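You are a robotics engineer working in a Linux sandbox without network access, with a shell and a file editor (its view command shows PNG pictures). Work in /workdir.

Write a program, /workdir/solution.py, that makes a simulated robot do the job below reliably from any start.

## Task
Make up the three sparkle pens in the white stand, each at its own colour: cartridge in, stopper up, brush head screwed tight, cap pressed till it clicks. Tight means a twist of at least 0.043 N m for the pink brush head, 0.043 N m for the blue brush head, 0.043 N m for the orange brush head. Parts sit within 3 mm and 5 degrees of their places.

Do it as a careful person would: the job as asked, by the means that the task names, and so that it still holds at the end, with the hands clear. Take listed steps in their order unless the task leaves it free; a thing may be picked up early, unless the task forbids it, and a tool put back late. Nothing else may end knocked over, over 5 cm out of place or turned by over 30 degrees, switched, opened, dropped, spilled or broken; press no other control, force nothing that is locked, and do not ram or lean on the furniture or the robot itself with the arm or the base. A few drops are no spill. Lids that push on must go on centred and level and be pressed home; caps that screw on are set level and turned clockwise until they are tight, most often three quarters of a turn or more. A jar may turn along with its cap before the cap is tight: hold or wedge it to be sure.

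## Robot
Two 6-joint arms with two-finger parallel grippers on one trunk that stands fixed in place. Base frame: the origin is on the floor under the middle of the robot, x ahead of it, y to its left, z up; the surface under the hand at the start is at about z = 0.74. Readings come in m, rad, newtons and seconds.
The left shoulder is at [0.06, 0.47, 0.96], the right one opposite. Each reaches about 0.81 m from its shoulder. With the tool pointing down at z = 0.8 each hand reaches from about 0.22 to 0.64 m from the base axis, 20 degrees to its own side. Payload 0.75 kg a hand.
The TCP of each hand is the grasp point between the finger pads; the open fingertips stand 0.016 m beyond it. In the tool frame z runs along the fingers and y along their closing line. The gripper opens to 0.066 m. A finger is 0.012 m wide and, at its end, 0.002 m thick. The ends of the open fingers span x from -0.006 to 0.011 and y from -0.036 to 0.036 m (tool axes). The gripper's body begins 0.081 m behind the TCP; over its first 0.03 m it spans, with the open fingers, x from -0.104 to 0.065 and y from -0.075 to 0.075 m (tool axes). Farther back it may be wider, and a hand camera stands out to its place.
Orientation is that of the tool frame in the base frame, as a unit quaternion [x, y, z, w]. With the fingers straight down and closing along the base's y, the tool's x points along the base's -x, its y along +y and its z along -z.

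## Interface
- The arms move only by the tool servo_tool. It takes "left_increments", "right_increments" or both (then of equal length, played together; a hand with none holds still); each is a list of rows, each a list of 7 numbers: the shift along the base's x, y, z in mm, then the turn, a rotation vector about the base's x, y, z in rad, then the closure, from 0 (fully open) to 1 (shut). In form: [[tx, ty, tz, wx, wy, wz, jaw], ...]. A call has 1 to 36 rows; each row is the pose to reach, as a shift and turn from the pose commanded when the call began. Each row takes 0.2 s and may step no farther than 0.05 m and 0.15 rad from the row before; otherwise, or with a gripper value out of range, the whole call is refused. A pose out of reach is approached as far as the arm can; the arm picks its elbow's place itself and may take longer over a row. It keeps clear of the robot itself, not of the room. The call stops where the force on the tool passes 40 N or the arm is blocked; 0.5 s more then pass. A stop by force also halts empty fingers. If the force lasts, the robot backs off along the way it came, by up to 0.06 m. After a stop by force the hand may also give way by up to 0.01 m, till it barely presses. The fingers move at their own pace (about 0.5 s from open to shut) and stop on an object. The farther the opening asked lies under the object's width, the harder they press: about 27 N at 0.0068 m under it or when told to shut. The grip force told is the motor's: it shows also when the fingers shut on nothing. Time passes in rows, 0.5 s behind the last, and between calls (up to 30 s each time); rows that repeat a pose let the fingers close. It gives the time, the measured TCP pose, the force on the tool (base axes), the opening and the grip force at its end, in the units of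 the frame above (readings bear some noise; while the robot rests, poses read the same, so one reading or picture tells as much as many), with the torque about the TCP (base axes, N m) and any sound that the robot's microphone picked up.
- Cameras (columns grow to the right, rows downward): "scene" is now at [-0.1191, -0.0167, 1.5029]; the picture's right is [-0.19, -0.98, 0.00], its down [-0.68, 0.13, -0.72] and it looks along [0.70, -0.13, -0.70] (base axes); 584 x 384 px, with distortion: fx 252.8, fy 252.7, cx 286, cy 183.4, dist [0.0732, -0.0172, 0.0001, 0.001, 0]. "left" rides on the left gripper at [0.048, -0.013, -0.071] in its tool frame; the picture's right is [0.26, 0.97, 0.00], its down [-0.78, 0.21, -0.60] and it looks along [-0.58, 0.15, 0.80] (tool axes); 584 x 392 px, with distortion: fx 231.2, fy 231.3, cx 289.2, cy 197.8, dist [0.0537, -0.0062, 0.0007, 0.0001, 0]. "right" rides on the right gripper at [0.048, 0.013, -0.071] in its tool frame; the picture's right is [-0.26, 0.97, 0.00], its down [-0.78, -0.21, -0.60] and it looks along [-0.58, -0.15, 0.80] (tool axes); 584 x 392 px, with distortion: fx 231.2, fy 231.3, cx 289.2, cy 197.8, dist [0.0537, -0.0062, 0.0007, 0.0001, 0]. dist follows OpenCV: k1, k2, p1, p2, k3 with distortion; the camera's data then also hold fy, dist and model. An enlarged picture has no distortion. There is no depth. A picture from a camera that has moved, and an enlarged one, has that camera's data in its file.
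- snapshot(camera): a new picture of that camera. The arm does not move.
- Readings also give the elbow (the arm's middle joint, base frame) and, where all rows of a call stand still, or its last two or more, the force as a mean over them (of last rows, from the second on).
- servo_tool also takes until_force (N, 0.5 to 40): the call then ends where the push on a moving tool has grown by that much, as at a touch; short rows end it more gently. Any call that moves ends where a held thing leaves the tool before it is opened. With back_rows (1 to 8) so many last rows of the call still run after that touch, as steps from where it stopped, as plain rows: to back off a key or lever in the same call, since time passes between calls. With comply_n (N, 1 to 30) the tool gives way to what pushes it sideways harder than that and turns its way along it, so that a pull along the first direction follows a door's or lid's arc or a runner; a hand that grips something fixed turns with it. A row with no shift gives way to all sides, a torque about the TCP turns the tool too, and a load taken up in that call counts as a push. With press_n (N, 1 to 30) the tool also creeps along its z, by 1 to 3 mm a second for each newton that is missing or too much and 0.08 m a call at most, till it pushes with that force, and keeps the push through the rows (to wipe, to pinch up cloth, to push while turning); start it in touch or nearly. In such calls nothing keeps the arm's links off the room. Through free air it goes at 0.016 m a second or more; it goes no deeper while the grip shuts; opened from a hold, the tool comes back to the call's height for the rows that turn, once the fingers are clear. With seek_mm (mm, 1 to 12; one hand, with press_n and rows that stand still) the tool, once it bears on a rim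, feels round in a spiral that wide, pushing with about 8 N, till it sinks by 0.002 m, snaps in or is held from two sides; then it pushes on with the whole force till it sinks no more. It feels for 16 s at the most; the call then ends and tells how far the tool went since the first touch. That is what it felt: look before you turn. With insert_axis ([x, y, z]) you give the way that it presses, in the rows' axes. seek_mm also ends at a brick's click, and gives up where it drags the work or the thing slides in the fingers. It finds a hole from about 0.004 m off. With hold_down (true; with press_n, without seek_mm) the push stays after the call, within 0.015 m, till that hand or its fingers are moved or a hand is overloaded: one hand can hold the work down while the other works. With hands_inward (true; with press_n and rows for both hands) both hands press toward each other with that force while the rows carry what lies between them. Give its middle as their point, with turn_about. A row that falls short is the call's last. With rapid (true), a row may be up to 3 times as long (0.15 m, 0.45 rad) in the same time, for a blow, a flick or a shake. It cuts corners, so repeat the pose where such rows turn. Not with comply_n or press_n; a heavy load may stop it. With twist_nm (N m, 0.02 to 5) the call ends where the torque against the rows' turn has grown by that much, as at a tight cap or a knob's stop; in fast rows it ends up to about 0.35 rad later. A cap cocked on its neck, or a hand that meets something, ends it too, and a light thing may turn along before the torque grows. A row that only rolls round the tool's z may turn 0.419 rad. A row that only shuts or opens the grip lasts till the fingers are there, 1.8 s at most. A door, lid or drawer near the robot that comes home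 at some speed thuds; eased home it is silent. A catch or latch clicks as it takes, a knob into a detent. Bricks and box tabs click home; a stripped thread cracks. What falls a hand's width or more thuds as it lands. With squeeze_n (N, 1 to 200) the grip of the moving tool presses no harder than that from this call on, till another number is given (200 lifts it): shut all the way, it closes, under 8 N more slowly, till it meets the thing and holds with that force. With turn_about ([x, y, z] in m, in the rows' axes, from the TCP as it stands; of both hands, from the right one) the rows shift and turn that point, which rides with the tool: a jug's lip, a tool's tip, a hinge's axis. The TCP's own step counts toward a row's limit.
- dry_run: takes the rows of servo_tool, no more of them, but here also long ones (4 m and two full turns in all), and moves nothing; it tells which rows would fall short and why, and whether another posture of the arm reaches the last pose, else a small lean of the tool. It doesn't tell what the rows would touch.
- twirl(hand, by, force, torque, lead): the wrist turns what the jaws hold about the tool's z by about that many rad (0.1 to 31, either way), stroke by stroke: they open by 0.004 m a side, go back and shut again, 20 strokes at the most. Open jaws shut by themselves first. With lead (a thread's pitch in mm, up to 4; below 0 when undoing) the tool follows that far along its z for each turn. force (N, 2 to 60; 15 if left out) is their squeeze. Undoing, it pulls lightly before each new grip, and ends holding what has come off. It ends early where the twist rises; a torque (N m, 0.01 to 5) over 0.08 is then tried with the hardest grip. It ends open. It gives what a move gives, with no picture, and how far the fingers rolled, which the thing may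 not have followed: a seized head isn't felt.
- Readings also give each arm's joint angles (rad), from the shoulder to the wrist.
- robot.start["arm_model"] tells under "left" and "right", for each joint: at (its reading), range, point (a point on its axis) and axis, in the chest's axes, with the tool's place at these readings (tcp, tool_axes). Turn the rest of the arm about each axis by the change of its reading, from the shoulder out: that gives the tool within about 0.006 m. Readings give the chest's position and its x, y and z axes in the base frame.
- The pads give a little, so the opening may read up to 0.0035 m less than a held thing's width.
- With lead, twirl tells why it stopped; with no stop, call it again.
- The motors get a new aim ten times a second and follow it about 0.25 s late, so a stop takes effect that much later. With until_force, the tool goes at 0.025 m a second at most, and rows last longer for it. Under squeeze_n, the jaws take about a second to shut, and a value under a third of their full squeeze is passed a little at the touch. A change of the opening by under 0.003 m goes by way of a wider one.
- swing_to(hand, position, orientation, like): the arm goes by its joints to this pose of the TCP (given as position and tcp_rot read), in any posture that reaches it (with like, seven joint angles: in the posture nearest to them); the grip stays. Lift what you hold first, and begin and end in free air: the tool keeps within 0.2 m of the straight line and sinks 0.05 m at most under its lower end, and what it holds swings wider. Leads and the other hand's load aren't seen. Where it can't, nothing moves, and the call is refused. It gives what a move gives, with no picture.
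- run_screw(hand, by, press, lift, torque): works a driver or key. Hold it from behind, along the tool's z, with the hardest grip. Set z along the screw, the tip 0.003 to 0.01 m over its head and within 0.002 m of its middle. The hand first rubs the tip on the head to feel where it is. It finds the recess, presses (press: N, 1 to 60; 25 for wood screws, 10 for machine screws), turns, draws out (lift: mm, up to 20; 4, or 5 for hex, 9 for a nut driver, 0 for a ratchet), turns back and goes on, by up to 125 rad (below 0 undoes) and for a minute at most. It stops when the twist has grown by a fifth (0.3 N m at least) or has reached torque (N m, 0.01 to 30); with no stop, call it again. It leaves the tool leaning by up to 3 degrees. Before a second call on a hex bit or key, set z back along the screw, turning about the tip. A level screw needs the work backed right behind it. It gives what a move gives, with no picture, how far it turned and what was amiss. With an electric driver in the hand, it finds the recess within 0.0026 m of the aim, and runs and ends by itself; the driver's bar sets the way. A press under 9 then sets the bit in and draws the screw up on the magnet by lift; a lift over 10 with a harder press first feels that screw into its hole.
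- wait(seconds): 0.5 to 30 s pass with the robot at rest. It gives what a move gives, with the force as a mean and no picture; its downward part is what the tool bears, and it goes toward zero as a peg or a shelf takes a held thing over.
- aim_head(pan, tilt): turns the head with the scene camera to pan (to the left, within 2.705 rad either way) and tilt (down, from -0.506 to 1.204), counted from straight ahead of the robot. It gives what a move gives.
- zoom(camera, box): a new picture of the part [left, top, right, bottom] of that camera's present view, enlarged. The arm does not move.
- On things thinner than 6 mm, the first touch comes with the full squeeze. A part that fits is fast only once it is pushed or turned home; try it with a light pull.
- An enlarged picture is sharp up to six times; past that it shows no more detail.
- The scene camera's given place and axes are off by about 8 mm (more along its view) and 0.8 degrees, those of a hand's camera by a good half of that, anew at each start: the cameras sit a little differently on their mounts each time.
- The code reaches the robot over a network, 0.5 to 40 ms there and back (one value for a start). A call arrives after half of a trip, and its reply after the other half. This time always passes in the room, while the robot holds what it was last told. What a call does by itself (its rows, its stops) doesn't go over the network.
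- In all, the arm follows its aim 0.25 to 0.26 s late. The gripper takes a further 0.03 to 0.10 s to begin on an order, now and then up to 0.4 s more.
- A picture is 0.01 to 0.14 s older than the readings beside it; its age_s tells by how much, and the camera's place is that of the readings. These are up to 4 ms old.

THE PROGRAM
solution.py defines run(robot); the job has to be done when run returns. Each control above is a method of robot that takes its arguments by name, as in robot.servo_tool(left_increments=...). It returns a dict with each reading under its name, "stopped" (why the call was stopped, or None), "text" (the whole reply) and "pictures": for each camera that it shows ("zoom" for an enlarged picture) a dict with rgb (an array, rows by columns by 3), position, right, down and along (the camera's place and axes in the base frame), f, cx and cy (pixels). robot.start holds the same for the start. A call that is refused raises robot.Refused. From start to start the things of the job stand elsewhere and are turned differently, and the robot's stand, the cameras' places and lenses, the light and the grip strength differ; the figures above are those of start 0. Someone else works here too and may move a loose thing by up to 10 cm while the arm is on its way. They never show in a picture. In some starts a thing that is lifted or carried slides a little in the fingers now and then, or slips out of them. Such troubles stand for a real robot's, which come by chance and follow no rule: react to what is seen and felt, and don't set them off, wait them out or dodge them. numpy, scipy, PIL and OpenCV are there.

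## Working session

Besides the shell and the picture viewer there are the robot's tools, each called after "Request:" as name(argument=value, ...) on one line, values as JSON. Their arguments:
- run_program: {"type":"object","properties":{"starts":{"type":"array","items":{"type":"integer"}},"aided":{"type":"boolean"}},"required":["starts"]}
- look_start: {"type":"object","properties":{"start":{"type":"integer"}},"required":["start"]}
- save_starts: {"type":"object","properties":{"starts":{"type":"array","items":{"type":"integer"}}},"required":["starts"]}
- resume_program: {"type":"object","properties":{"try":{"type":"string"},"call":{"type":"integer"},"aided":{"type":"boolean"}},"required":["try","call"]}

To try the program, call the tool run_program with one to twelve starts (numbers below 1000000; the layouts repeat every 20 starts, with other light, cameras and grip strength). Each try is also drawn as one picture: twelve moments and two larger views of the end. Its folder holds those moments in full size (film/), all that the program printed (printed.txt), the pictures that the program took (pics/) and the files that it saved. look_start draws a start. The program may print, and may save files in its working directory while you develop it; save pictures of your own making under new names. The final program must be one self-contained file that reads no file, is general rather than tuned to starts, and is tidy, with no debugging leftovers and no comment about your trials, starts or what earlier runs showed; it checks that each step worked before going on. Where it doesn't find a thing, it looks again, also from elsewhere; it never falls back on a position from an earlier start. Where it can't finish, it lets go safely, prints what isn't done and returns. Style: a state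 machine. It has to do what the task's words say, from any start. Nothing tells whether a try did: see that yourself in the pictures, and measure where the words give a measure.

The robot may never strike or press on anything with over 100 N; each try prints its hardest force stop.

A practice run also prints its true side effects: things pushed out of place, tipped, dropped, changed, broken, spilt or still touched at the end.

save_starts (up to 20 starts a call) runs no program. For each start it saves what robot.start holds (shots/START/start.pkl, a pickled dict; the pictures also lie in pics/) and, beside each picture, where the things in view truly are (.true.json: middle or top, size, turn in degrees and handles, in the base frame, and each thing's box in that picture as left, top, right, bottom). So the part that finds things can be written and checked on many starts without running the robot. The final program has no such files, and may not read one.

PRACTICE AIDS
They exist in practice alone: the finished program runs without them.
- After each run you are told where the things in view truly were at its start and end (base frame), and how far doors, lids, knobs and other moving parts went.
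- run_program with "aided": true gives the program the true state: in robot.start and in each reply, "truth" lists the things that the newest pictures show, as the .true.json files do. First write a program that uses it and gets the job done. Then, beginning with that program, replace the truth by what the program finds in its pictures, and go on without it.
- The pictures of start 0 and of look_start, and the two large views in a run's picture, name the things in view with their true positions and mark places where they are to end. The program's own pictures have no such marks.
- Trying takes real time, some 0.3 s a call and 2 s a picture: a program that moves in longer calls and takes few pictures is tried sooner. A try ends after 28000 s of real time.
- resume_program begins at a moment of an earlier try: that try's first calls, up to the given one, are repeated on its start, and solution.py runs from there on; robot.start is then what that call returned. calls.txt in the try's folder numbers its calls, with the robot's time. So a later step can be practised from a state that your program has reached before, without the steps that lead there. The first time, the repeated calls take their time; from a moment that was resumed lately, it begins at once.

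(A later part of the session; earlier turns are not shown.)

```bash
            held = inverse(grasp) @ frame
            lean = np.degrees(np.arctan2(-held[0, 2], -held[2, 2]))
            if (arm.side, round(lean / 5)) in tried or abs(lean) > 96:
                continue
            tried.add((arm.side, round(lean / 5)))
            for spin in spins:
                goal = at_height(upright(self.place(), spin), how.release)
                last = goal @ inverse(held)
                tools = [last, standoff(last), at_height(goal, how.entry + HOVER + 8 * MM) @ inverse(held)]
                total = merit + room.merit(arm, tools, how.opening) - abs(lean - 28) / 12
                plans.append(Plan(total, arm, grasp, point, goal, False))
        return best_of(plans)

    def free_poses(self, arm, frame, held):
        """Poses on open board at which the arm can put the part down as it lay, the best first."""
        room, middle = self.surroundings(ignore=[self.part]), apply(frame, self.shape.middle)
        places = apply(self.board, lattice(BOARD_HALF - 50 * MM, 30 * MM)).reshape(-1, 3)
        space = np.minimum(cdist(places[:, :2], room.balls[:, :2]).min(1), places[:, 0] - DECK_EDGE - 40 * MM)
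        liking = np.minimum(space, 70 * MM) - 0.1 * np.linalg.norm(places - [0.36, arm.sign * 0.12, BOARD_Z], axis=1)
        rise = self.shape.radius if is_lying(frame) else self.shape.middle[2]
        options = []
        for place, spin in product(places[np.argsort(-liking)[:8]], np.radians(range(0, 360, 30))):
            goal = shifted(turned_about(frame, UP * spin, middle), place + rise * UP - middle)
            tool = goal @ inverse(held)
            options.append((room.merit(arm, [tool, standoff(tool)], self.handling.opening), goal))
        return sorted((option for option in options if np.isfinite(option[0])), key=lambda option: -option[0])

    def plan_aside(self, frame):
        """A way to move the present part to where it can be taken from in one grip."""
        picks = sorted(self.picks(frame), key=lambda pick: -pick[0] - 6 * abs(pick[2][2, 2]))
        for merit, arm, grasp, point in picks[:3]:
            plans = []
            for _, goal in self.free_poses(arm, frame, inverse(grasp) @ frame)[:24]:
                onward = self.plan_direct(goal)
                if onward:
                    plans.append(Plan(onward.merit, arm, grasp, point, goal, True))
            if plans:
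                return best_of(plans)
        return None

    def plan_strokes(self, centre):
        """The arm, and its tool's poses through the longest clear clockwise stroke about the head."""
        how, room, options = self.handling, self.surroundings(ignore=self.pen()), []
        for arm, tilt in product(self.arms, range(15, 51, 5)):
            tools = [tool_pose(centre, heading, tilt, how.point) for heading in range(180, -180, -10)]
            merits = [room.merit(arm, [tool], how.opening) for tool in tools]
            for first, count in product(range(36), range(4, 11)):
                chosen = np.arange(first, first + count) % 36
                merit = min(merits[k] for k in chosen) + 12 * np.log(count - 1) - abs(tilt - 28) / 12
                options.append((merit, arm, [tools[k] for k in chosen]))
        for merit, arm, tools in sorted(options, key=lambda option: -option[0]):
            if np.isfinite(merit + room.merit(arm, [standoff(tools[0]), standoff(tools[-1])], how.opening)):
                return arm, tools
        raise Trouble("neither hand can turn it")

    # states: setting up

    def clear_view(self):
        for arm in self.arms:
            arm.set_jaws(OPENING)
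            arm.travel([at_height(arm.tool, 1.05), self.parked(arm)])
        return self.find_board

    def find_board(self):
        """Find the board, and by its grid how the scene camera truly points."""
        ahead = np.array([0.42, 0.0, BOARD_Z])
        for pan, tilt in ((0, 0.85), (0.3, 0.85), (-0.3, 0.85), (0, 1.0), (0, 0.7)):
            self.robot.aim_head(pan=pan, tilt=tilt)
            wide = View(self.robot.snapshot(camera="scene")["pictures"]["scene"])
            wide.balance(upright(ahead))
            board, contrast = find_rectangle(wide, -wide.paint("wood"), ahead, BOARD_HALF, 4 * MM, range(-10, 11))
            view = panorama(self.robot, wide, board)
            fit = fit_grid(view, board, True) if contrast > 0.2 else None
            if fit:
                view.frame = fit[0]
                view.balance(board)
                heading = heading_of(board[:3, 0])
                seen = find_rectangle(view, -view.paint("wood"), board[:3, 3], BOARD_HALF, 4 * MM, [heading])[0]
                cells = np.round(apply(inverse(board), seen[:3, 3]) / GRID) * GRID
                shift = (view.told[:3, 3] - view.eye) * [1, 1, 0]
                self.board = upright(apply(board, cells) + shift, heading)
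                self.scene_fix = shifted(view.frame, shift) @ inverse(view.told)
                view.frame = self.scene_fix @ view.told
                if self.take_stock(view):
                    return self.calibrate
        raise Trouble("the board with the stand is not to be seen")

    def take_stock(self, view):
        """Note where the stand, the fixtures and the loose parts are. False where the stand does not show."""
        centre = self.board[:3, 3]
        stand, contrast = find_rectangle(view, -view.paint("dim"), centre + (STAND_Z - BOARD_Z) * UP, STAND_HALF, 2 * MM,
                                         heading_of(self.board[:3, 0]) + np.arange(-45, 46, 3))
        stand = max((stand, turned_about(stand, np.pi * UP, stand[:3, 3])), key=lambda s: label_colours(view, s).sum())
        labels = label_colours(view, stand)
        if contrast < 0.2 or labels.max(0).min() < 0.4 or len(set(labels.argmax(0))) < 3:
            return False
        if self.stand is None or np.linalg.norm(stand[:3, 3] - self.stand[:3, 3]) > 6 * MM:
            self.mounted = {part: stand @ inverse(self.stand) @ frame for part, frame in self.mounted.items()}
            self.stand, self.sockets = stand, dict(zip(TINTS, SOCKETS[labels.argmax(0)]))
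        self.fixtures, self.loose = find_fixtures(view, self.board), {}
        for colour in TINTS:
            kinds = [kind for kind in SHAPES if (colour, kind) not in self.mounted]
            for kind, frame in self.spot(view, colour, kinds, centre, BOARD_HALF + [0.06, 0.1]).items():
                self.loose[colour, kind] = frame
        return True

    def calibrate(self):
        """Learn from a few views of the grid how each hand truly lies; the labels tell one cell from the next."""
        labels = [(colour, apply(self.stand, socket + LABEL)) for colour, socket in self.sockets.items()]
        cells = lattice([2 * GRID] * 2, GRID).reshape(-1, 3) @ self.board[:3, :3].T
        for arm in self.arms:
            for x, y, z, heading, tilt in ((-120, 100, 170, -40, 5), (-80, 140, 170, -85, 5), (-130, 200, 150, 5, 15),
                                           (-80, 80, 140, -55, 40), (-130, 100, 150, -20, 30)):
                point = self.stand[:3, 3] + np.array([x, arm.sign * y, z]) * MM
                arm.travel([tool_pose(point, arm.sign * heading, tilt)])
                arm.send([np.zeros(6)])
                view = arm.glance(self.board)
                fit = fit_grid(view, self.board, True)
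                if fit:
                    view.frame = fit[0]
                    shown = [sum((view.at(colour, label - cell) > 0.6).mean() for colour, label in labels) for cell in cells]
                    if max(shown) > 1.4:
                        arm.calibrate(arm.q, shifted(fit[0], cells[np.argmax(shown)]), fit[1])
            if len(arm.sightings) < 3:
                raise Trouble(f"the {arm.side} hand's camera does not make out the grid")
            self.park(arm)
        for kind in SHAPES:
            source = np.mean([frame[:3, 3] for part, frame in self.loose.items() if part[1] == kind] or [UP], axis=0)
            distance = {colour: np.linalg.norm(apply(self.stand, s) - source) for colour, s in self.sockets.items()}
            self.steps += [(colour, kind) for colour in sorted(TINTS, key=distance.get, reverse=True)]
        return self.survey

    # states: finding a part

    def survey(self):
        """With the hands out of the way, choose the next part and look the board over."""
        self.park(*self.arms)
        before = dict(zip(list(SHAPES)[1:], SHAPES))
        left = [(colour, kind) for colour, kind in self.steps
                if (colour, kind) not in self.done and self.failures.get((colour, kind), 0) < ATTEMPTS
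                and (kind not in before or (colour, before[kind]) in self.done)]
        if not left:
            return None
        self.part, self.examined = left[0], 0
        if self.part in self.mounted:
            return self.inspect
        view = panorama(self.robot, View(self.robot.snapshot(camera="scene")["pictures"]["scene"]), self.board)
        view.frame = self.scene_fix @ view.told
        view.balance(self.board)
        self.take_stock(view)
        if self.part not in self.loose or self.failures.get(self.part, 0) % 3 == 2:
            return self.search
        return self.examine if self.part[1] == "barrel" or is_lying(self.loose[self.part]) else self.choose_grasp

    def search(self):
        """Look for the part with the hands' cameras, place by place."""
        colour, kind = self.part
        kinds = [other for other in SHAPES if (colour, other) not in self.mounted]
        last = self.loose.pop(self.part, self.stand if self.taken_from is None else self.taken_from)[:3, 3]
        places = apply(self.board, [(x, y, 0) for x in (-0.08, 0.11) for y in np.linspace(-0.36, 0.36, 6)])
        for place in sorted(places, key=lambda place: np.linalg.norm(place - last)):
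            room = self.surroundings()
            best = best_of((room.merit(arm, [tool], OPENING, enough=40 * MM) + 4 * abs(tool[0, 1]), arm, tool)
                           for arm, heading in product(self.arms, range(-180, 180, 20))
                           for tool in [camera_on(arm, place, heading, 55, 0.27)])
            if best:
                _, arm, tool = best
                self.park(self.other(arm))
                self.go(arm, tool)
                arm.set_jaws(OPENING)
                view = arm.look(self.board, around(upright(place), 0, 0.05, 0.1))
                found = self.spot(view, colour, kinds, place, 0.11)
                if kind in found:
                    self.loose[self.part] = found[kind]
                    return self.examine
        raise Trouble("it is not to be found")

    def examine(self):
        """See from two sides how the part stands or lies, and how it is turned."""
        frame, (colour, kind) = self.loose[self.part], self.part
        self.examined += 1
        if self.examined > 4:
            raise Trouble("it does not stay where it is seen")
        middle, room, options = apply(frame, self.shape.middle), self.surroundings(), []
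        end_on = kind == "cap" and is_lying(frame)
        headings = heading_of(frame[:3, 2]) + np.array([0, 180]) if end_on else range(0, 360, 20)
        sight = self.surroundings(ignore=[self.part])
        for arm, heading, elevation, distance in product(self.arms, headings, (35, 48), (0.17, 0.21, 0.26)):
            tools = [camera_on(arm, middle, heading + side, elevation, distance) for side in (-15, 15)]
            clear = sum(sight.in_sight(apply(tool, arm.mount[:3, 3]), middle + 8 * MM * UP) for tool in tools)
            options.append((room.merit(arm, tools, OPENING, enough=30 * MM) + 4 * clear - 40 * distance, arm, tools))
        best = best_of(options)
        if best is None:
            return self.choose_grasp
        _, arm, tools = best
        self.park(self.other(arm))
        arm.set_jaws(OPENING)
        views = []
        for tool in tools:
            self.go(arm, tool)
            views.append(self.view_of(arm, frame, 18 * MM))
        guesses = [frame] + [guess for view in views for guess in self.spot(view, colour, [kind], middle, 0.05).values()]
        if kind == "barrel":
            guesses = [guess @ upright(np.zeros(3), spin) for guess in guesses for spin in (0, 20, 40)]
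        fit = max((self.refine(views, guess) for guess in guesses), key=lambda fit: fit.support)
        if fit.share < 0.3:
            raise Trouble("it is not where it was seen")
        self.loose[self.part] = frame = fit.frame
        if kind == "cap" and is_lying(frame):
            top_is_near = frame[:3, 2] @ (views[0].eye + views[1].eye - 2 * middle) > 0
            if not end_on or abs(frame[:3, 2] @ unit((views[0].eye + views[1].eye - 2 * middle) * [1, 1, 0])) < 0.8:
                return self.examine
            if end_is_closed(views, apply(frame, self.shape.length * top_is_near * UP), frame[:3, 2]) != top_is_near:
                self.loose[self.part] = turned_about(frame, np.pi * UP, apply(frame, self.shape.middle))
        return self.choose_grasp

    # states: bringing it to its place

    def choose_grasp(self):
        frame = self.loose[self.part]
        self.plan = self.plan_direct(frame) or self.plan_aside(frame)
        if self.plan is None:
            raise Trouble("neither hand can take it")
        return self.approach

    def approach(self):
        """Stand off the part, and see that it is still there."""
        arm, frame = self.plan.arm, self.loose[self.part]
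        self.park(self.other(arm))
        arm.set_jaws(self.handling.opening, squeeze_n=self.handling.squeeze)
        self.go(arm, standoff(self.plan.grasp))
        arm.send([np.zeros(6)])
        fit = self.refine([self.view_of(arm, frame, 12 * MM)], frame, spin=0.02)
        shift = apply(fit.frame, self.handling.height * UP) - apply(frame, self.handling.height * UP)
        if fit.share < 0.35 or np.linalg.norm(shift) > 6 * MM:
            return self.examine
        self.plan = self.plan._replace(grasp=shifted(self.plan.grasp, shift))
        self.loose[self.part] = shifted(frame, shift)
        return self.pick

    def pick(self):
        arm, grasp = self.plan.arm, self.plan.grasp
        self.reach_round(arm, grasp, self.plan.point)
        arm.set_jaws(0)
        if not 1.3 * self.shape.radius < arm.width < 2 * self.shape.radius + 2 * MM:
            raise Trouble("the fingers did not close on it")
        self.taken_from, self.misses = self.loose.pop(self.part), 0
        arm.carried = Carried(self.shape, inverse(grasp) @ self.taken_from)
        foot = arm.carried.held[:3, 3]
        for _ in range(4):
            arm.nudge(np.r_[arm.miss(grasp, foot)[:2], 9 * MM], foot)
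        return self.put_aside if self.plan.aside else self.align

    def put_down(self, arm, goal):
        tool, grip = goal @ inverse(arm.carried.held), self.plan.point
        self.go(arm, shifted(tool, 25 * MM * UP))
        arm.settle(shifted(tool, 15 * MM * UP), grip, within=2 * MM, height=4 * MM, tries=4)
        arm.lower(shifted(tool, -1 * MM * UP), grip, step=4 * MM, give=5 * MM)
        self.loose[self.part] = goal
        self.let_go(arm)

    def put_aside(self):
        self.put_down(self.plan.arm, self.plan.goal)
        return self.examine

    def holding_at(self, z):
        """The tool's pose that holds the part plumb over its place, with its foot at that height."""
        heading = heading_of(self.plan.goal[:3, 0])
        if self.part[1] == "barrel":
            heading -= (heading - heading_of(self.stand[:3, 0]) + 30) % 60 - 30
        return at_height(upright(self.place(), heading), z) @ inverse(self.plan.arm.carried.held)

    def measure_place(self, views):
        colour, kind = self.part
        slack = np.array([2, 2, 0.2]) * MM
        if kind == "barrel":
            empty = [("dim", SOCKET + socket) for other, socket in self.sockets.items() if (other, kind) not in self.mounted]
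            fit = fit_outline(views, empty, self.stand, doubt(slack, 1e-4, 0.02))
        else:
            base = (colour, "head" if kind == "cap" else "barrel")
            frame = self.mounted[base]
            fit = fit_outline(views, SHAPES[base[1]].painted(colour, STAND_Z - frame[2, 3]), frame, doubt(slack, 0.012))
        if fit.share < 0.25:
            raise Trouble("its place is not to be made out")
        if kind == "barrel":
            self.stand = fit.frame
        else:
            self.mounted[base] = fit.frame

    def measure_hold(self, arm, views):
        """Find how the part sits in the fingers: it may have slid along their pads and swung between them."""
        frame, (x, y, z), none = arm.tool @ arm.carried.held, arm.tool[:3, :3].T, np.zeros(3)
        spin = 0.12 if self.part[1] == "barrel" else 1e-4
        for wider in (1, 2.5):
            spread = np.c_[np.r_[x * 3 * MM * wider, none], np.r_[z * 3 * MM * wider, none], np.r_[y * 1 * MM, none],
                           np.r_[none, y * 0.05 * wider], np.r_[none, np.cross(y, UP) * 0.015], np.r_[none, UP * spin]]
            fit = fit_outline(views, self.shape.painted(self.part[0]), frame, spread, self.handling.height * UP)
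            if fit.share > 0.33:
                arm.carried = Carried(self.shape, inverse(arm.tool) @ fit.frame)
                return np.linalg.norm(fit.frame[:3, 3] - frame[:3, 3])
        raise Trouble("it is not to be made out in the fingers")

    def align(self):
        """Hold the part over its place, and measure both with two cameras."""
        arm, how = self.plan.arm, self.handling
        for _ in range(3):
            hover, last = self.holding_at(how.entry + HOVER), self.holding_at(how.release)
            if not np.isfinite(self.surroundings(ignore=self.pen()).merit(arm, [hover, last], how.opening)):
                raise Trouble("it sits in the fingers so that it can't be put in")
            self.go(arm, shifted(hover, 6 * MM * UP))
            entry = np.r_[self.place()[:2], how.entry]
            cameras = self.watch(arm, [hover, last, standoff(last)], entry + 10 * MM * UP)
            arm.settle(hover, arm.carried.held[:3, 3], within=1.5 * MM, height=3 * MM, tries=6)
            top = HOVER + min(self.shape.length, 60 * MM)
            views = [camera.look(self.board, around(upright(entry), -52 * MM, top, 14 * MM)) for camera in cameras]
            self.measure_place(views)
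            if self.measure_hold(arm, views) < 4 * MM:
                break
        return self.insert

    def insert(self):
        arm, how, kind = self.plan.arm, self.handling, self.part[1]
        foot, rim = arm.carried.held[:3, 3], how.entry - 12 * MM * (kind == "cap")
        arm.settle(self.holding_at(how.entry + 18 * MM), foot, within=0.8 * MM, height=5 * MM, tries=6)
        arm.lower(self.holding_at(rim + 4 * MM), foot, step=5 * MM)
        arm.settle(self.holding_at(rim + 3 * MM), foot, within=0.45 * MM)
        arm.lower(self.holding_at(min(how.caught, rim) - 4 * MM), foot, step=2 * MM, steer=0.5, give=6 * MM)
        if apply(arm.tool, foot)[2] > how.caught:
            self.misses += 1
            arm.travel([self.holding_at(how.entry + HOVER)], pace=8 * MM)
            if self.misses > 3:
                raise Trouble("it does not go in")
            return self.align
        if kind != "head":
            arm.lower(self.holding_at(how.release), foot, step=7 * MM, steer=0.4, give=10 * MM)
        if kind == "cap":
            return self.press
        self.mounted[self.part] = at_height(arm.tool @ arm.carried.held, how.seat)
        self.let_go(arm)
        return self.inspect

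    def press(self):
        """Push the cap down, a newton or so at a time, till it clicks."""
        arm, how = self.plan.arm, self.handling
        seated, foot, clicked, pushed = self.holding_at(how.seat), arm.carried.held[:3, 3], False, 0
        while not clicked and pushed < 75 * MM and arm.miss(seated, foot)[2] < 7 * MM:
            before = arm.tool[2, 3]
            reply = arm.send([np.r_[0.5 * arm.miss(seated, foot)[:2], -3 * MM, 0, 0, 0]])
            clicked = any(sound in reply["text"] for sound in ("snap", "click"))
            pushed += 3 * MM - (before - arm.tool[2, 3])
        for _ in range(int(pushed / (4 * MM))):
            if arm.miss(seated, foot)[2] < -1.5 * MM:
                break
            arm.send([np.r_[0.5 * arm.miss(seated, foot)[:2], 4 * MM, 0, 0, 0]])
        self.mounted[self.part] = at_height(arm.tool @ arm.carried.held, how.seat)
        self.fastened = clicked
        self.let_go(arm)
        return self.inspect

    def screw(self):
        """Turn the head stroke by stroke till the fingers slip on it, at well over the torque that is asked."""
        how = self.handling
        centre = np.r_[self.place()[:2], TIGHT_Z + 16 * MM]
        arm, tools = self.plan_strokes(centre)
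        self.park(self.other(arm))
        arm.set_jaws(how.opening, squeeze_n=how.squeeze)
        self.go(arm, standoff(tools[0]))
        self.reach_round(arm, tools[0], how.point)
        torques, turned = [], 0
        while True:
            arm.set_jaws(0)
            if abs(arm.width - 17.5 * MM) > 2.5 * MM:
                raise Trouble("the fingers did not close on it")
            arm.travel(tools[1:])
            torques.append(arm.send([np.zeros(6)] * 3)[arm.side + "_torque"][2])
            turned += 10 * (len(tools) - 1)
            arm.set_jaws(how.opening)
            held_back = len(torques) > 4 and min(torques[-2:]) - np.median(torques[:-2]) > TIGHT_TORQUE
            if held_back or turned > 1.6 * THREAD:
                break
            arm.travel(tools[-2::-1])
            arm.settle(tools[0], how.point, within=0.8 * MM, tries=5)
        self.mounted[self.part] = at_height(self.mounted[self.part], TIGHT_Z)
        self.plan, self.fastened = self.plan._replace(arm=arm), True
        self.let_go(arm)
        return self.inspect

    def inspect(self):
        """See with both cameras whether the part sits where it belongs."""
        arm, (colour, kind), frame = self.plan.arm, self.part, self.mounted[self.part]
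        frame = upright(np.r_[self.place()[:2], frame[2, 3]], heading_of(frame[:3, 0]))
        sunk = max(0, self.handling.entry - frame[2, 3]) * self.shape.long
        points = around(frame, sunk - 8 * MM, self.shape.length + 14 * MM, 14 * MM)
        views = [camera.look(self.board, points) for camera in self.watch(arm, [arm.tool], points.mean(0))]
        pieces = [piece for piece in self.shape.painted(colour, sunk) if np.ptp(piece[1][:, 2]) > 0]
        fit = fit_outline(views, pieces, frame, doubt(np.array([1.5, 1.5, 3]) * MM, 0.03, 0.03 * (kind == "barrel") + 1e-4),
                          (sunk + self.shape.length) / 2 * UP)
        high = fit.frame[2, 3] - frame[2, 3]
        fastened, self.fastened = self.fastened, False
        if fit.share < 0.25:
            del self.mounted[self.part]
            raise Trouble("it is not in its place")
        self.mounted[self.part] = fit.frame
        if kind == "head" and not fastened and high < 2 * MM:
            return self.screw
        if high < (1.2 if fastened else 2.5) * MM and fastened == (kind in ("head", "cap")):
            self.done.add(self.part)
            print(f"{colour} {kind}: in place")
            return self.survey
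        self.failures[self.part] = self.failures.get(self.part, 0) + 1
        if self.failures[self.part] >= ATTEMPTS:
            return self.survey
        if kind == "head" and fastened:
            return self.screw
        self.loose[self.part] = self.mounted.pop(self.part)
        return self.choose_grasp

    def recover(self):
        """Put down what is held, let go of what is not, and start over with a fresh look."""
        if not self.steps:
            return self.clear_view if self.failures[None] < 3 else None
        for arm in self.arms:
            if arm.carried:
                carried, arm.carried = arm.carried, None
                arm.travel([shifted(arm.tool, 20 * MM * UP)], pace=8 * MM)
                options = self.free_poses(arm, self.taken_from, carried.held)
                if options and arm.width > self.shape.radius:
                    arm.carried = carried
                    self.put_down(arm, options[0][1])
            if arm.tool[2, 3] < 0.92 or arm.width < 20 * MM:
                self.let_go(arm)
        return self.survey


def run(robot):
    Job(robot).run()
E
python3 - <<'E'
s=open('/workdir/src/e_job.py').read()
s=s.replace("self.examined = self.misses = 0\n","self.examined, self.misses, self.fastened = 0, 0, False\n")
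open('/workdir/src/e_job.py','w').write(s)
s=open('/workdir/src/c_sight.py').read()
s=s.replace("def find_rectangle(view, image, centre, half, band, pitch, headings):","def find_rectangle(view, image, centre, half, pitch, headings):")
s=s.replace('''    points, best = lattice([0.6, 0.6] if pitch > 3 * MM else [0.25, 0.25], pitch), (-np.inf, None)
''','''    points, band, best = lattice(half + 0.2, pitch), 4 * pitch, (-np.inf, None)
''')
open('/workdir/src/c_sight.py','w').write(s)
E
cat > dev/log.py <<'E'


# ================= dev harness (not part of the final program)
import pickle,time,traceback
np.set_printoptions(suppress=True,precision=1,linewidth=200)
LOG=open('log.txt','w'); SHOTS=[]; JOB=[None]; T0=time.time(); TRUTH=[]
def log(*a): print(*a,file=LOG,flush=True)
def clock(): return max(a.reply['clock'] for a in JOB[0].arms)
def brief(f): return f"{(f[:3,3]/MM).round(1)} ax{np.degrees(f[:2,2]).round(1)} h{heading_of(f[:3,0] if not is_lying(f) else f[:3,2]):.1f}"
_fit=fit_outline
def fit_outline(views,pieces,frame,spread,pivot=None):
    r=_fit(views,pieces,frame,spread,pivot)
    import sys; who=sys._getframe(1).f_code.co_name
    for v in views:
        if not hasattr(v,'no'):
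            v.no=len(SHOTS); d={k:x for k,x in v.__dict__.items() if k!='paints'}; d['rgb']=cv2.imencode('.png',v.rgb)[1]; SHOTS.append(d)
    FITS.append(dict(who=who,views=[v.no for v in views],pieces=pieces,frame=frame,spread=spread,pivot=pivot,fit=tuple(r),part=JOB[0].part))
    log(f'   fit#{len(FITS)-1} {who} {brief(r.frame)} d{((r.frame-frame)[:3,3]/MM).round(1)} share {r.share:.2f} len {r.support/MM:.0f}')
    return r
FITS=[]
def _wrap(cls,name,after):
    f=getattr(cls,name)
    def g(self,*a,**k):
        n=CALLS[0]; r=f(self,*a,**k); after(self,r,CALLS[0]-n,*a,**k); return r
    setattr(cls,name,g)
CALLS=[0]
def _sent(self,r,n,steps,**k):
    extra=[l for l in r['text'].split('\n') if not l.startswith(('left','right','chest','head pan','clock'))]
    if extra: log('   !!',self.side,extra)
    if VERB: log('      ',self.side[0],len(steps),(steps[-1][:3]/MM).round(1),(self.tool[:3,3]/MM).round(1),r[self.side+'_force'],r[self.side+'_torque'],self.width)
VERB=False
_wrap(Arm,'send',_sent)
_wrap(Arm,'settle',lambda s,r,n,t,p,**k: log(f'   settle {r} n{n} miss{(s.miss(t,p)/MM).round(1)} rot{np.degrees(gap(t,s.tool)[3:]).round(1)}'))
_wrap(Arm,'lower',lambda s,r,n,t,p,**k: log(f'   lower {r} n{n} miss{(s.miss(t,p)/MM).round(1)} F{s.reply[s.side+"_force"]}'))
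_wrap(Arm,'set_jaws',lambda s,r,n,w,**k: w==0 and log(f'   shut {s.width/MM:.1f} {s.reply[s.side+"_finger_force"]}N'))
def tl(t): return f"h{heading_of(np.cross(t[:3,1],UP)):.0f} t{np.degrees(np.arccos(-t[2,2]))*np.sign(np.cross(t[:3,1],UP)@t[:3,2]):.0f}"
_wrap(Job,'plan_strokes',lambda s,r,n,c: log('   strokes',r[0].side,tl(r[1][0]),tl(r[1][-1])))
_wrap(Job,'watch',lambda s,r,n,w,t,p: log('   watch',len(r),tl(r[-1].tool),f'{np.linalg.norm(apply(r[-1].tool,r[-1].mount[:3,3])-p):.2f}'))
_wrap(Job,'take_stock',lambda s,r,n,v: log('   stock',r,brief(s.stand) if r else '',' '.join(f"{c[0]}{k[:3]}({f[0,3]/MM:.0f},{f[1,3]/MM:.0f}{'L%.0f'%heading_of(f[:3,2]) if is_lying(f) else ''})" for (c,k),f in s.loose.items()),len(s.fixtures)))
class Proxy:
    def __init__(s,r): s.r=r; s.Refused=r.Refused; s.start=r.start
    def __getattr__(s,n):
        f=getattr(s.r,n)
        def g(**k):
            CALLS[0]+=1; r=f(**k)
            if n=='servo_tool' and len(k.get('left_increments',k.get('right_increments')))==3 and STATE[0]=='screw':
                sd='left' if 'left_increments' in k else 'right'; log('   torque',r[sd+'_torque'],r[sd+'_force'],r[sd+'_grip_width'])
            if r.get('truth'): TRUTH[:]=r['truth']
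            return r
        return g
STATE=['']
def _state(name):
    f=getattr(Job,name)
    def g(self):
        STATE[0]=name
        rb=self.robot; self.robot=None
        for a in self.arms: a.robot=None
        st=dict(self.__dict__,arms=[dict(a.__dict__,carried=a.carried and a.carried.held) for a in self.arms],plan=self.plan and tuple(self.plan._replace(arm=self.plan.arm.side)))
        CHECKS[CALLS[0]+BASE[0]]=pickle.dumps((name,st)); self.robot=rb
        for a in self.arms: a.robot=rb
        log(f'[{CALLS[0]+BASE[0]} t={clock():.0f} r={time.time()-T0:.0f}] {name} {self.part}')
        try: r=f(self)
        except Exception as e: log('   EXC',repr(e)); raise
        if name=='choose_grasp': p=self.plan; log(f'   plan {p.merit:.1f} {p.arm.side} {tl(p.grasp)} -> {tl(p.goal@inverse(self.loose[self.part])@p.grasp)} aside={p.aside}')
        if name=='calibrate': [log('   cal',len(a.sightings),np.degrees(a.errors[:6]),a.errors[6:12]/MM) for a in self.arms]
        if STOP and STOP(self,name): return None
        return r
    setattr(Job,name,g)
CHECKS={}; BASE=[0]; STOP=None; RESUME=None
for _n in 'clear_view find_board calibrate survey search examine choose_grasp approach pick put_aside align insert press screw inspect recover'.split(): _state(_n)
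def run(robot):
    robot=Proxy(robot)
    if RESUME:
        name,st=pickle.loads(pickle.load(open(f'/workdir/runs/{RESUME[0]}/checks.pkl','rb'))[RESUME[1]]); BASE[0]=RESUME[1]
        job=Job.__new__(Job); job.__dict__.update(st); job.robot=robot; arms=[]
        for d in st['arms']:
            a=Arm.__new__(Arm); a.__dict__.update(d); a.robot=robot; a.carried=None if d['carried'] is None else Carried(SHAPES[job.part[1]],d['carried']); arms.append(a)
        job.arms=arms
        if job.plan: job.plan=Plan(*job.plan); job.plan=job.plan._replace(arm=arms[job.plan.arm=='right'])
        first=getattr(job,name); job.clear_view=first
    else: job=Job(robot)
    JOB[0]=job
    try: job.run()
    finally:
        pickle.dump((SHOTS,FITS),open('fits.pkl','wb')); pickle.dump(CHECKS,open('checks.pkl','wb')); log('end',clock(),time.time()-T0)
E
cat > build.sh <<'E'
#!/bin/bash
# usage: build.sh [python lines appended to the dev harness] ; build.sh final
cd /workdir
cat src/a_geom.py src/c_sight.py src/b_arm.py src/d_room.py src/e_job.py > solution.py
if [ "$1" != final ]; then cat dev/log.py >> solution.py; echo "$1" >> solution.py; fi
python3 -m py_compile solution.py && wc -l solution.py
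E
chmod +x build.sh; ./build.sh 'STOP=lambda j,n: len(j.done)>=1'; python3 -m pyflakes solution.py 2>&1 | head; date
```

```text
1635 solution.py
python3.13: No module named pyflakes
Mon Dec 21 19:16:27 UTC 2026
```

Request:
run_program(starts=[0])

```text
start 0: the program ran to its end; ended at 260 s after 189 calls; force stops 0; side effects: none; picture: runs/024_start0/film.png
truly, at the start (base frame, m): pink pen barrel middle [0.52, 0.28, 0.797], turned -90.0 degrees; pink ink cartridge middle [0.39, 0.225, 0.793], turned -90.0 degrees; blue pen barrel middle [0.52, 0.225, 0.797], turned -76.0 degrees; blue ink cartridge middle [0.39, 0.335, 0.793], turned -90.0 degrees; orange pen barrel middle [0.52, 0.335, 0.797], turned -110.0 degrees; orange ink cartridge middle [0.39, 0.28, 0.793], turned -90.0 degrees; pink brush head middle [0.431, -0.209, 0.776], turned -116.0 degrees; pink brush cap middle [0.352, -0.178, 0.77], turned -11.0 degrees; blue brush head middle [0.524, -0.039, 0.776], turned 66.0 degrees; blue brush cap middle [0.342, -0.25, 0.77], turned -121.0 degrees; orange brush head middle [0.476, -0.133, 0.776], turned 12.0 degrees; orange brush cap middle [0.345, -0.04, 0.77], turned 142.0 degrees; pen stand middle [0.49, 0.07, 0.767], turned -90.0 degrees; black project board middle [0.45, 0.07, 0.756], turned -90.0 degrees
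truly, at the end (base frame, m): pink pen barrel middle [0.52, 0.28, 0.797], turned -90.0 degrees; pink ink cartridge middle [0.39, 0.225, 0.793], turned -90.0 degrees; blue pen barrel middle [0.52, 0.225, 0.797], turned -76.0 degrees; blue ink cartridge middle [0.39, 0.335, 0.793], turned -90.0 degrees; orange pen barrel middle [0.49, 0.02, 0.803], turned -90.0 degrees; orange ink cartridge middle [0.39, 0.28, 0.793], turned -90.0 degrees; pink brush head middle [0.431, -0.209, 0.776], turned -115.0 degrees; pink brush cap middle [0.352, -0.178, 0.77], turned -11.0 degrees; blue brush head middle [0.524, -0.039, 0.776], turned 66.0 degrees; blue brush cap middle [0.342, -0.25, 0.77], turned -121.0 degrees; orange brush head middle [0.476, -0.133, 0.776], turned 12.0 degrees; orange brush cap middle [0.345, -0.04, 0.77], turned 142.0 degrees; pen stand middle [0.49, 0.07, 0.767], turned -90.0 degrees; black project board middle [0.45, 0.07, 0.756], turned -90.0 degrees; sparkle pen leaflet middle [0.775, 0.155, 0.873], turned -100.0 degrees
truly, parts that move: red mailer right front ear turns from 90 (shut) to 0 (open) degrees: -0 at the start, -0 to -0 on the way, -0 at the end; red mailer right inner wall turns from 90 (shut) to 0 (open) degrees: 0 at the start, 0 to 0 on the way, 0 at the end; red mailer right wall top turns from 90 (shut) to 0 (open) degrees: 0 at the start, 0 to 0 on the way, 0 at the end; red mailer right outer wall turns from 90 (shut) to 0 (open) degrees: -0 at the start, -0 to -0 on the way, -0 at the end
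orange barrel: it is not where it was seen
orange barrel: it is not where it was seen
orange barrel: in place
Not done: pink barrel, pink cartridge, pink head, pink cap, blue barrel, blue cartridge, blue head, blue cap, orange cartridge, orange head, orange cap
```

```bash
cd /workdir && wc -l src/*.py dev/log.py && cat build.sh && cat runs/024_start0/log.txt | head -150
```

```text
  268 src/a_geom.py
  230 src/b_arm.py
  296 src/c_sight.py
  104 src/d_room.py
  651 src/e_job.py
   85 dev/log.py
 1634 total
#!/bin/bash
# usage: build.sh [python lines appended to the dev harness] ; build.sh final
cd /workdir
cat src/a_geom.py src/c_sight.py src/b_arm.py src/d_room.py src/e_job.py > solution.py
if [ "$1" != final ]; then cat dev/log.py >> solution.py; echo "$1" >> solution.py; fi
python3 -m py_compile solution.py && wc -l solution.py
[0 t=0 r=0] clear_view None
[4 t=9 r=5] find_board None
   stock True [479.1  78.9 782. ] ax[0. 0.] h1.0 pbar(507,290) pcap(346,-171) phea(426,-201) pcar(378,233) bbar(509,235) bcap(337,-243) bhea(516,-29) bcar(377,344) obar(211,249L91) ocap(538,362) ohea(470,-124) ocar(376,287) 1253
[14 t=9 r=13] calibrate None
   cal 5 [-1.4  0.  -0.2  1.9  2.  -2.1] [-10.7   5.    0.5  -2.4   3.3   0.8]
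   cal 5 [ 0.8 -0.   0.1  0.7 -0.5  5.9] [-3.   0.3  1.6  3.   0.2  2.6]
[46 t=66 r=52] survey None
   stock True [479.1  78.9 782. ] ax[0. 0.] h1.0 pbar(507,290) pcap(346,-171) phea(426,-201) pcar(378,233) bbar(509,235) bcap(337,-243) bhea(516,-30) bcar(377,343) obar(211,243L91) ocap(551,371L-149) ohea(470,-124) ocar(376,288) 1269
[57 t=68 r=61] examine ('orange', 'barrel')
   fit#0 refine [210.7 243.  749.8] ax[-1.  57.3] h91.0 d[0. 0. 0.] share 0.00 len 0
   fit#1 refine [210.7 243.  749.8] ax[-1.  57.3] h91.0 d[0. 0. 0.] share 0.00 len 0
   fit#2 refine [210.7 243.  749.8] ax[-1.  57.3] h91.0 d[0. 0. 0.] share 0.00 len 0
   EXC Trouble('it is not where it was seen')
[65 t=87 r=74] recover ('orange', 'barrel')
[67 t=90 r=76] survey ('orange', 'barrel')
   stock True [479.1  78.9 782. ] ax[0. 0.] h1.0 pbar(507,290) pcap(346,-171) phea(426,-202) pcar(378,233) bbar(509,235) bcap(337,-243) bhea(515,-30) bcar(376,343) obar(211,241L91) ocap(551,371L-149) ohea(470,-124) ocar(376,288) 1263
[78 t=100 r=90] examine ('orange', 'barrel')
   fit#3 refine [210.7 241.4 749.8] ax[-1.  57.3] h91.0 d[0. 0. 0.] share 0.00 len 0
   fit#4 refine [210.7 241.4 749.8] ax[-1.  57.3] h91.0 d[0. 0. 0.] share 0.00 len 0
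   fit#5 refine [210.7 241.4 749.8] ax[-1.  57.3] h91.0 d[0. 0. 0.] share 0.00 len 0
   EXC Trouble('it is not where it was seen')
[86 t=122 r=101] recover ('orange', 'barrel')
[88 t=125 r=103] survey ('orange', 'barrel')
   stock True [479.1  78.9 782. ] ax[0. 0.] h1.0 pbar(507,290) pcap(346,-171) phea(426,-201) pcar(378,232) bbar(509,235) bcap(337,-243) bhea(516,-30) bcar(377,343) obar(211,248L91) ocap(551,371L-149) ohea(470,-124) ocar(376,287) 1263
[99 t=135 r=118] search ('orange', 'barrel')
[122 t=191 r=153] examine ('orange', 'barrel')
   fit#6 refine [504.9 345.5 752. ] ax[ 0. -0.] h-14.9 d[ 0.6  1.7 -0. ] share 0.64 len 175
   fit#7 refine [503.9 343.2 752. ] ax[0. 0.] h28.9 d[-0.3 -0.6 -0. ] share 0.72 len 197
   fit#8 refine [504.5 345.1 751.8] ax[ 0.  -0.4] h38.5 d[ 0.3  1.4 -0.2] share 0.64 len 176
[129 t=200 r=163] choose_grasp ('orange', 'barrel')
   plan 28.1 left h-91 t25 -> h-59 t25 aside=False
[129 t=200 r=163] approach ('orange', 'barrel')
   fit#9 refine [503.9 345.1 752. ] ax[ 0.  -0.4] h29.7 d[-0.   1.9 -0. ] share 0.67 len 74
[134 t=204 r=168] pick ('orange', 'barrel')
   settle True n3 miss[1.  0.5 0.1] rot[ 0.1 -0.5  0. ]
   lower True n6 miss[-0.9  0.1 -0.1] F[0.0, -0.3, 1.6]
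   settle True n1 miss[0.3 0.3 0.5] rot[ 0.1 -0.1 -0.3]
   shut 16.3 27.2N
[150 t=221 r=183] align ('orange', 'barrel')
   watch 2 h45 t29 0.34
   settle True n3 miss[ 0.2 -1.1  2.3] rot[-0.1  0.1 -0.2]
   fit#10 measure_place [479.3  79.5 782.1] ax[0. 0.] h1.1 d[0.2 0.5 0.1] share 0.52 len 107
   fit#11 measure_hold [478.9  30.7 807.6] ax[-0.9 -0.3] h64.3 d[-0.9  1.   2.7] share 0.64 len 177
[159 t=236 r=201] insert ('orange', 'barrel')
   settle True n2 miss[-0.4  0.5 -1.6] rot[ 0.1 -0.1  0.4]
   lower True n5 miss[1.4 0.6 1.3] F[2.0, -2.3, 0.3]
   settle True n6 miss[-0.3  0.2 -0.1] rot[-0.1 -0.2 -0.2]
   lower True n10 miss[-0.1  0.3 -0. ] F[2.6, -3.2, 2.5]
   lower True n1 miss[-0.   0.2 -0.4] F[1.2, -0.7, 3.5]
[185 t=259 r=224] inspect ('orange', 'barrel')
   watch 2 h45 t29 0.33
   fit#12 inspect [479.9  29.5 758.2] ax[-0.1  0.1] h60.4 d[-0.3 -0.   0.2] share 0.80 len 189
end 259.2 228.2148401737213
```

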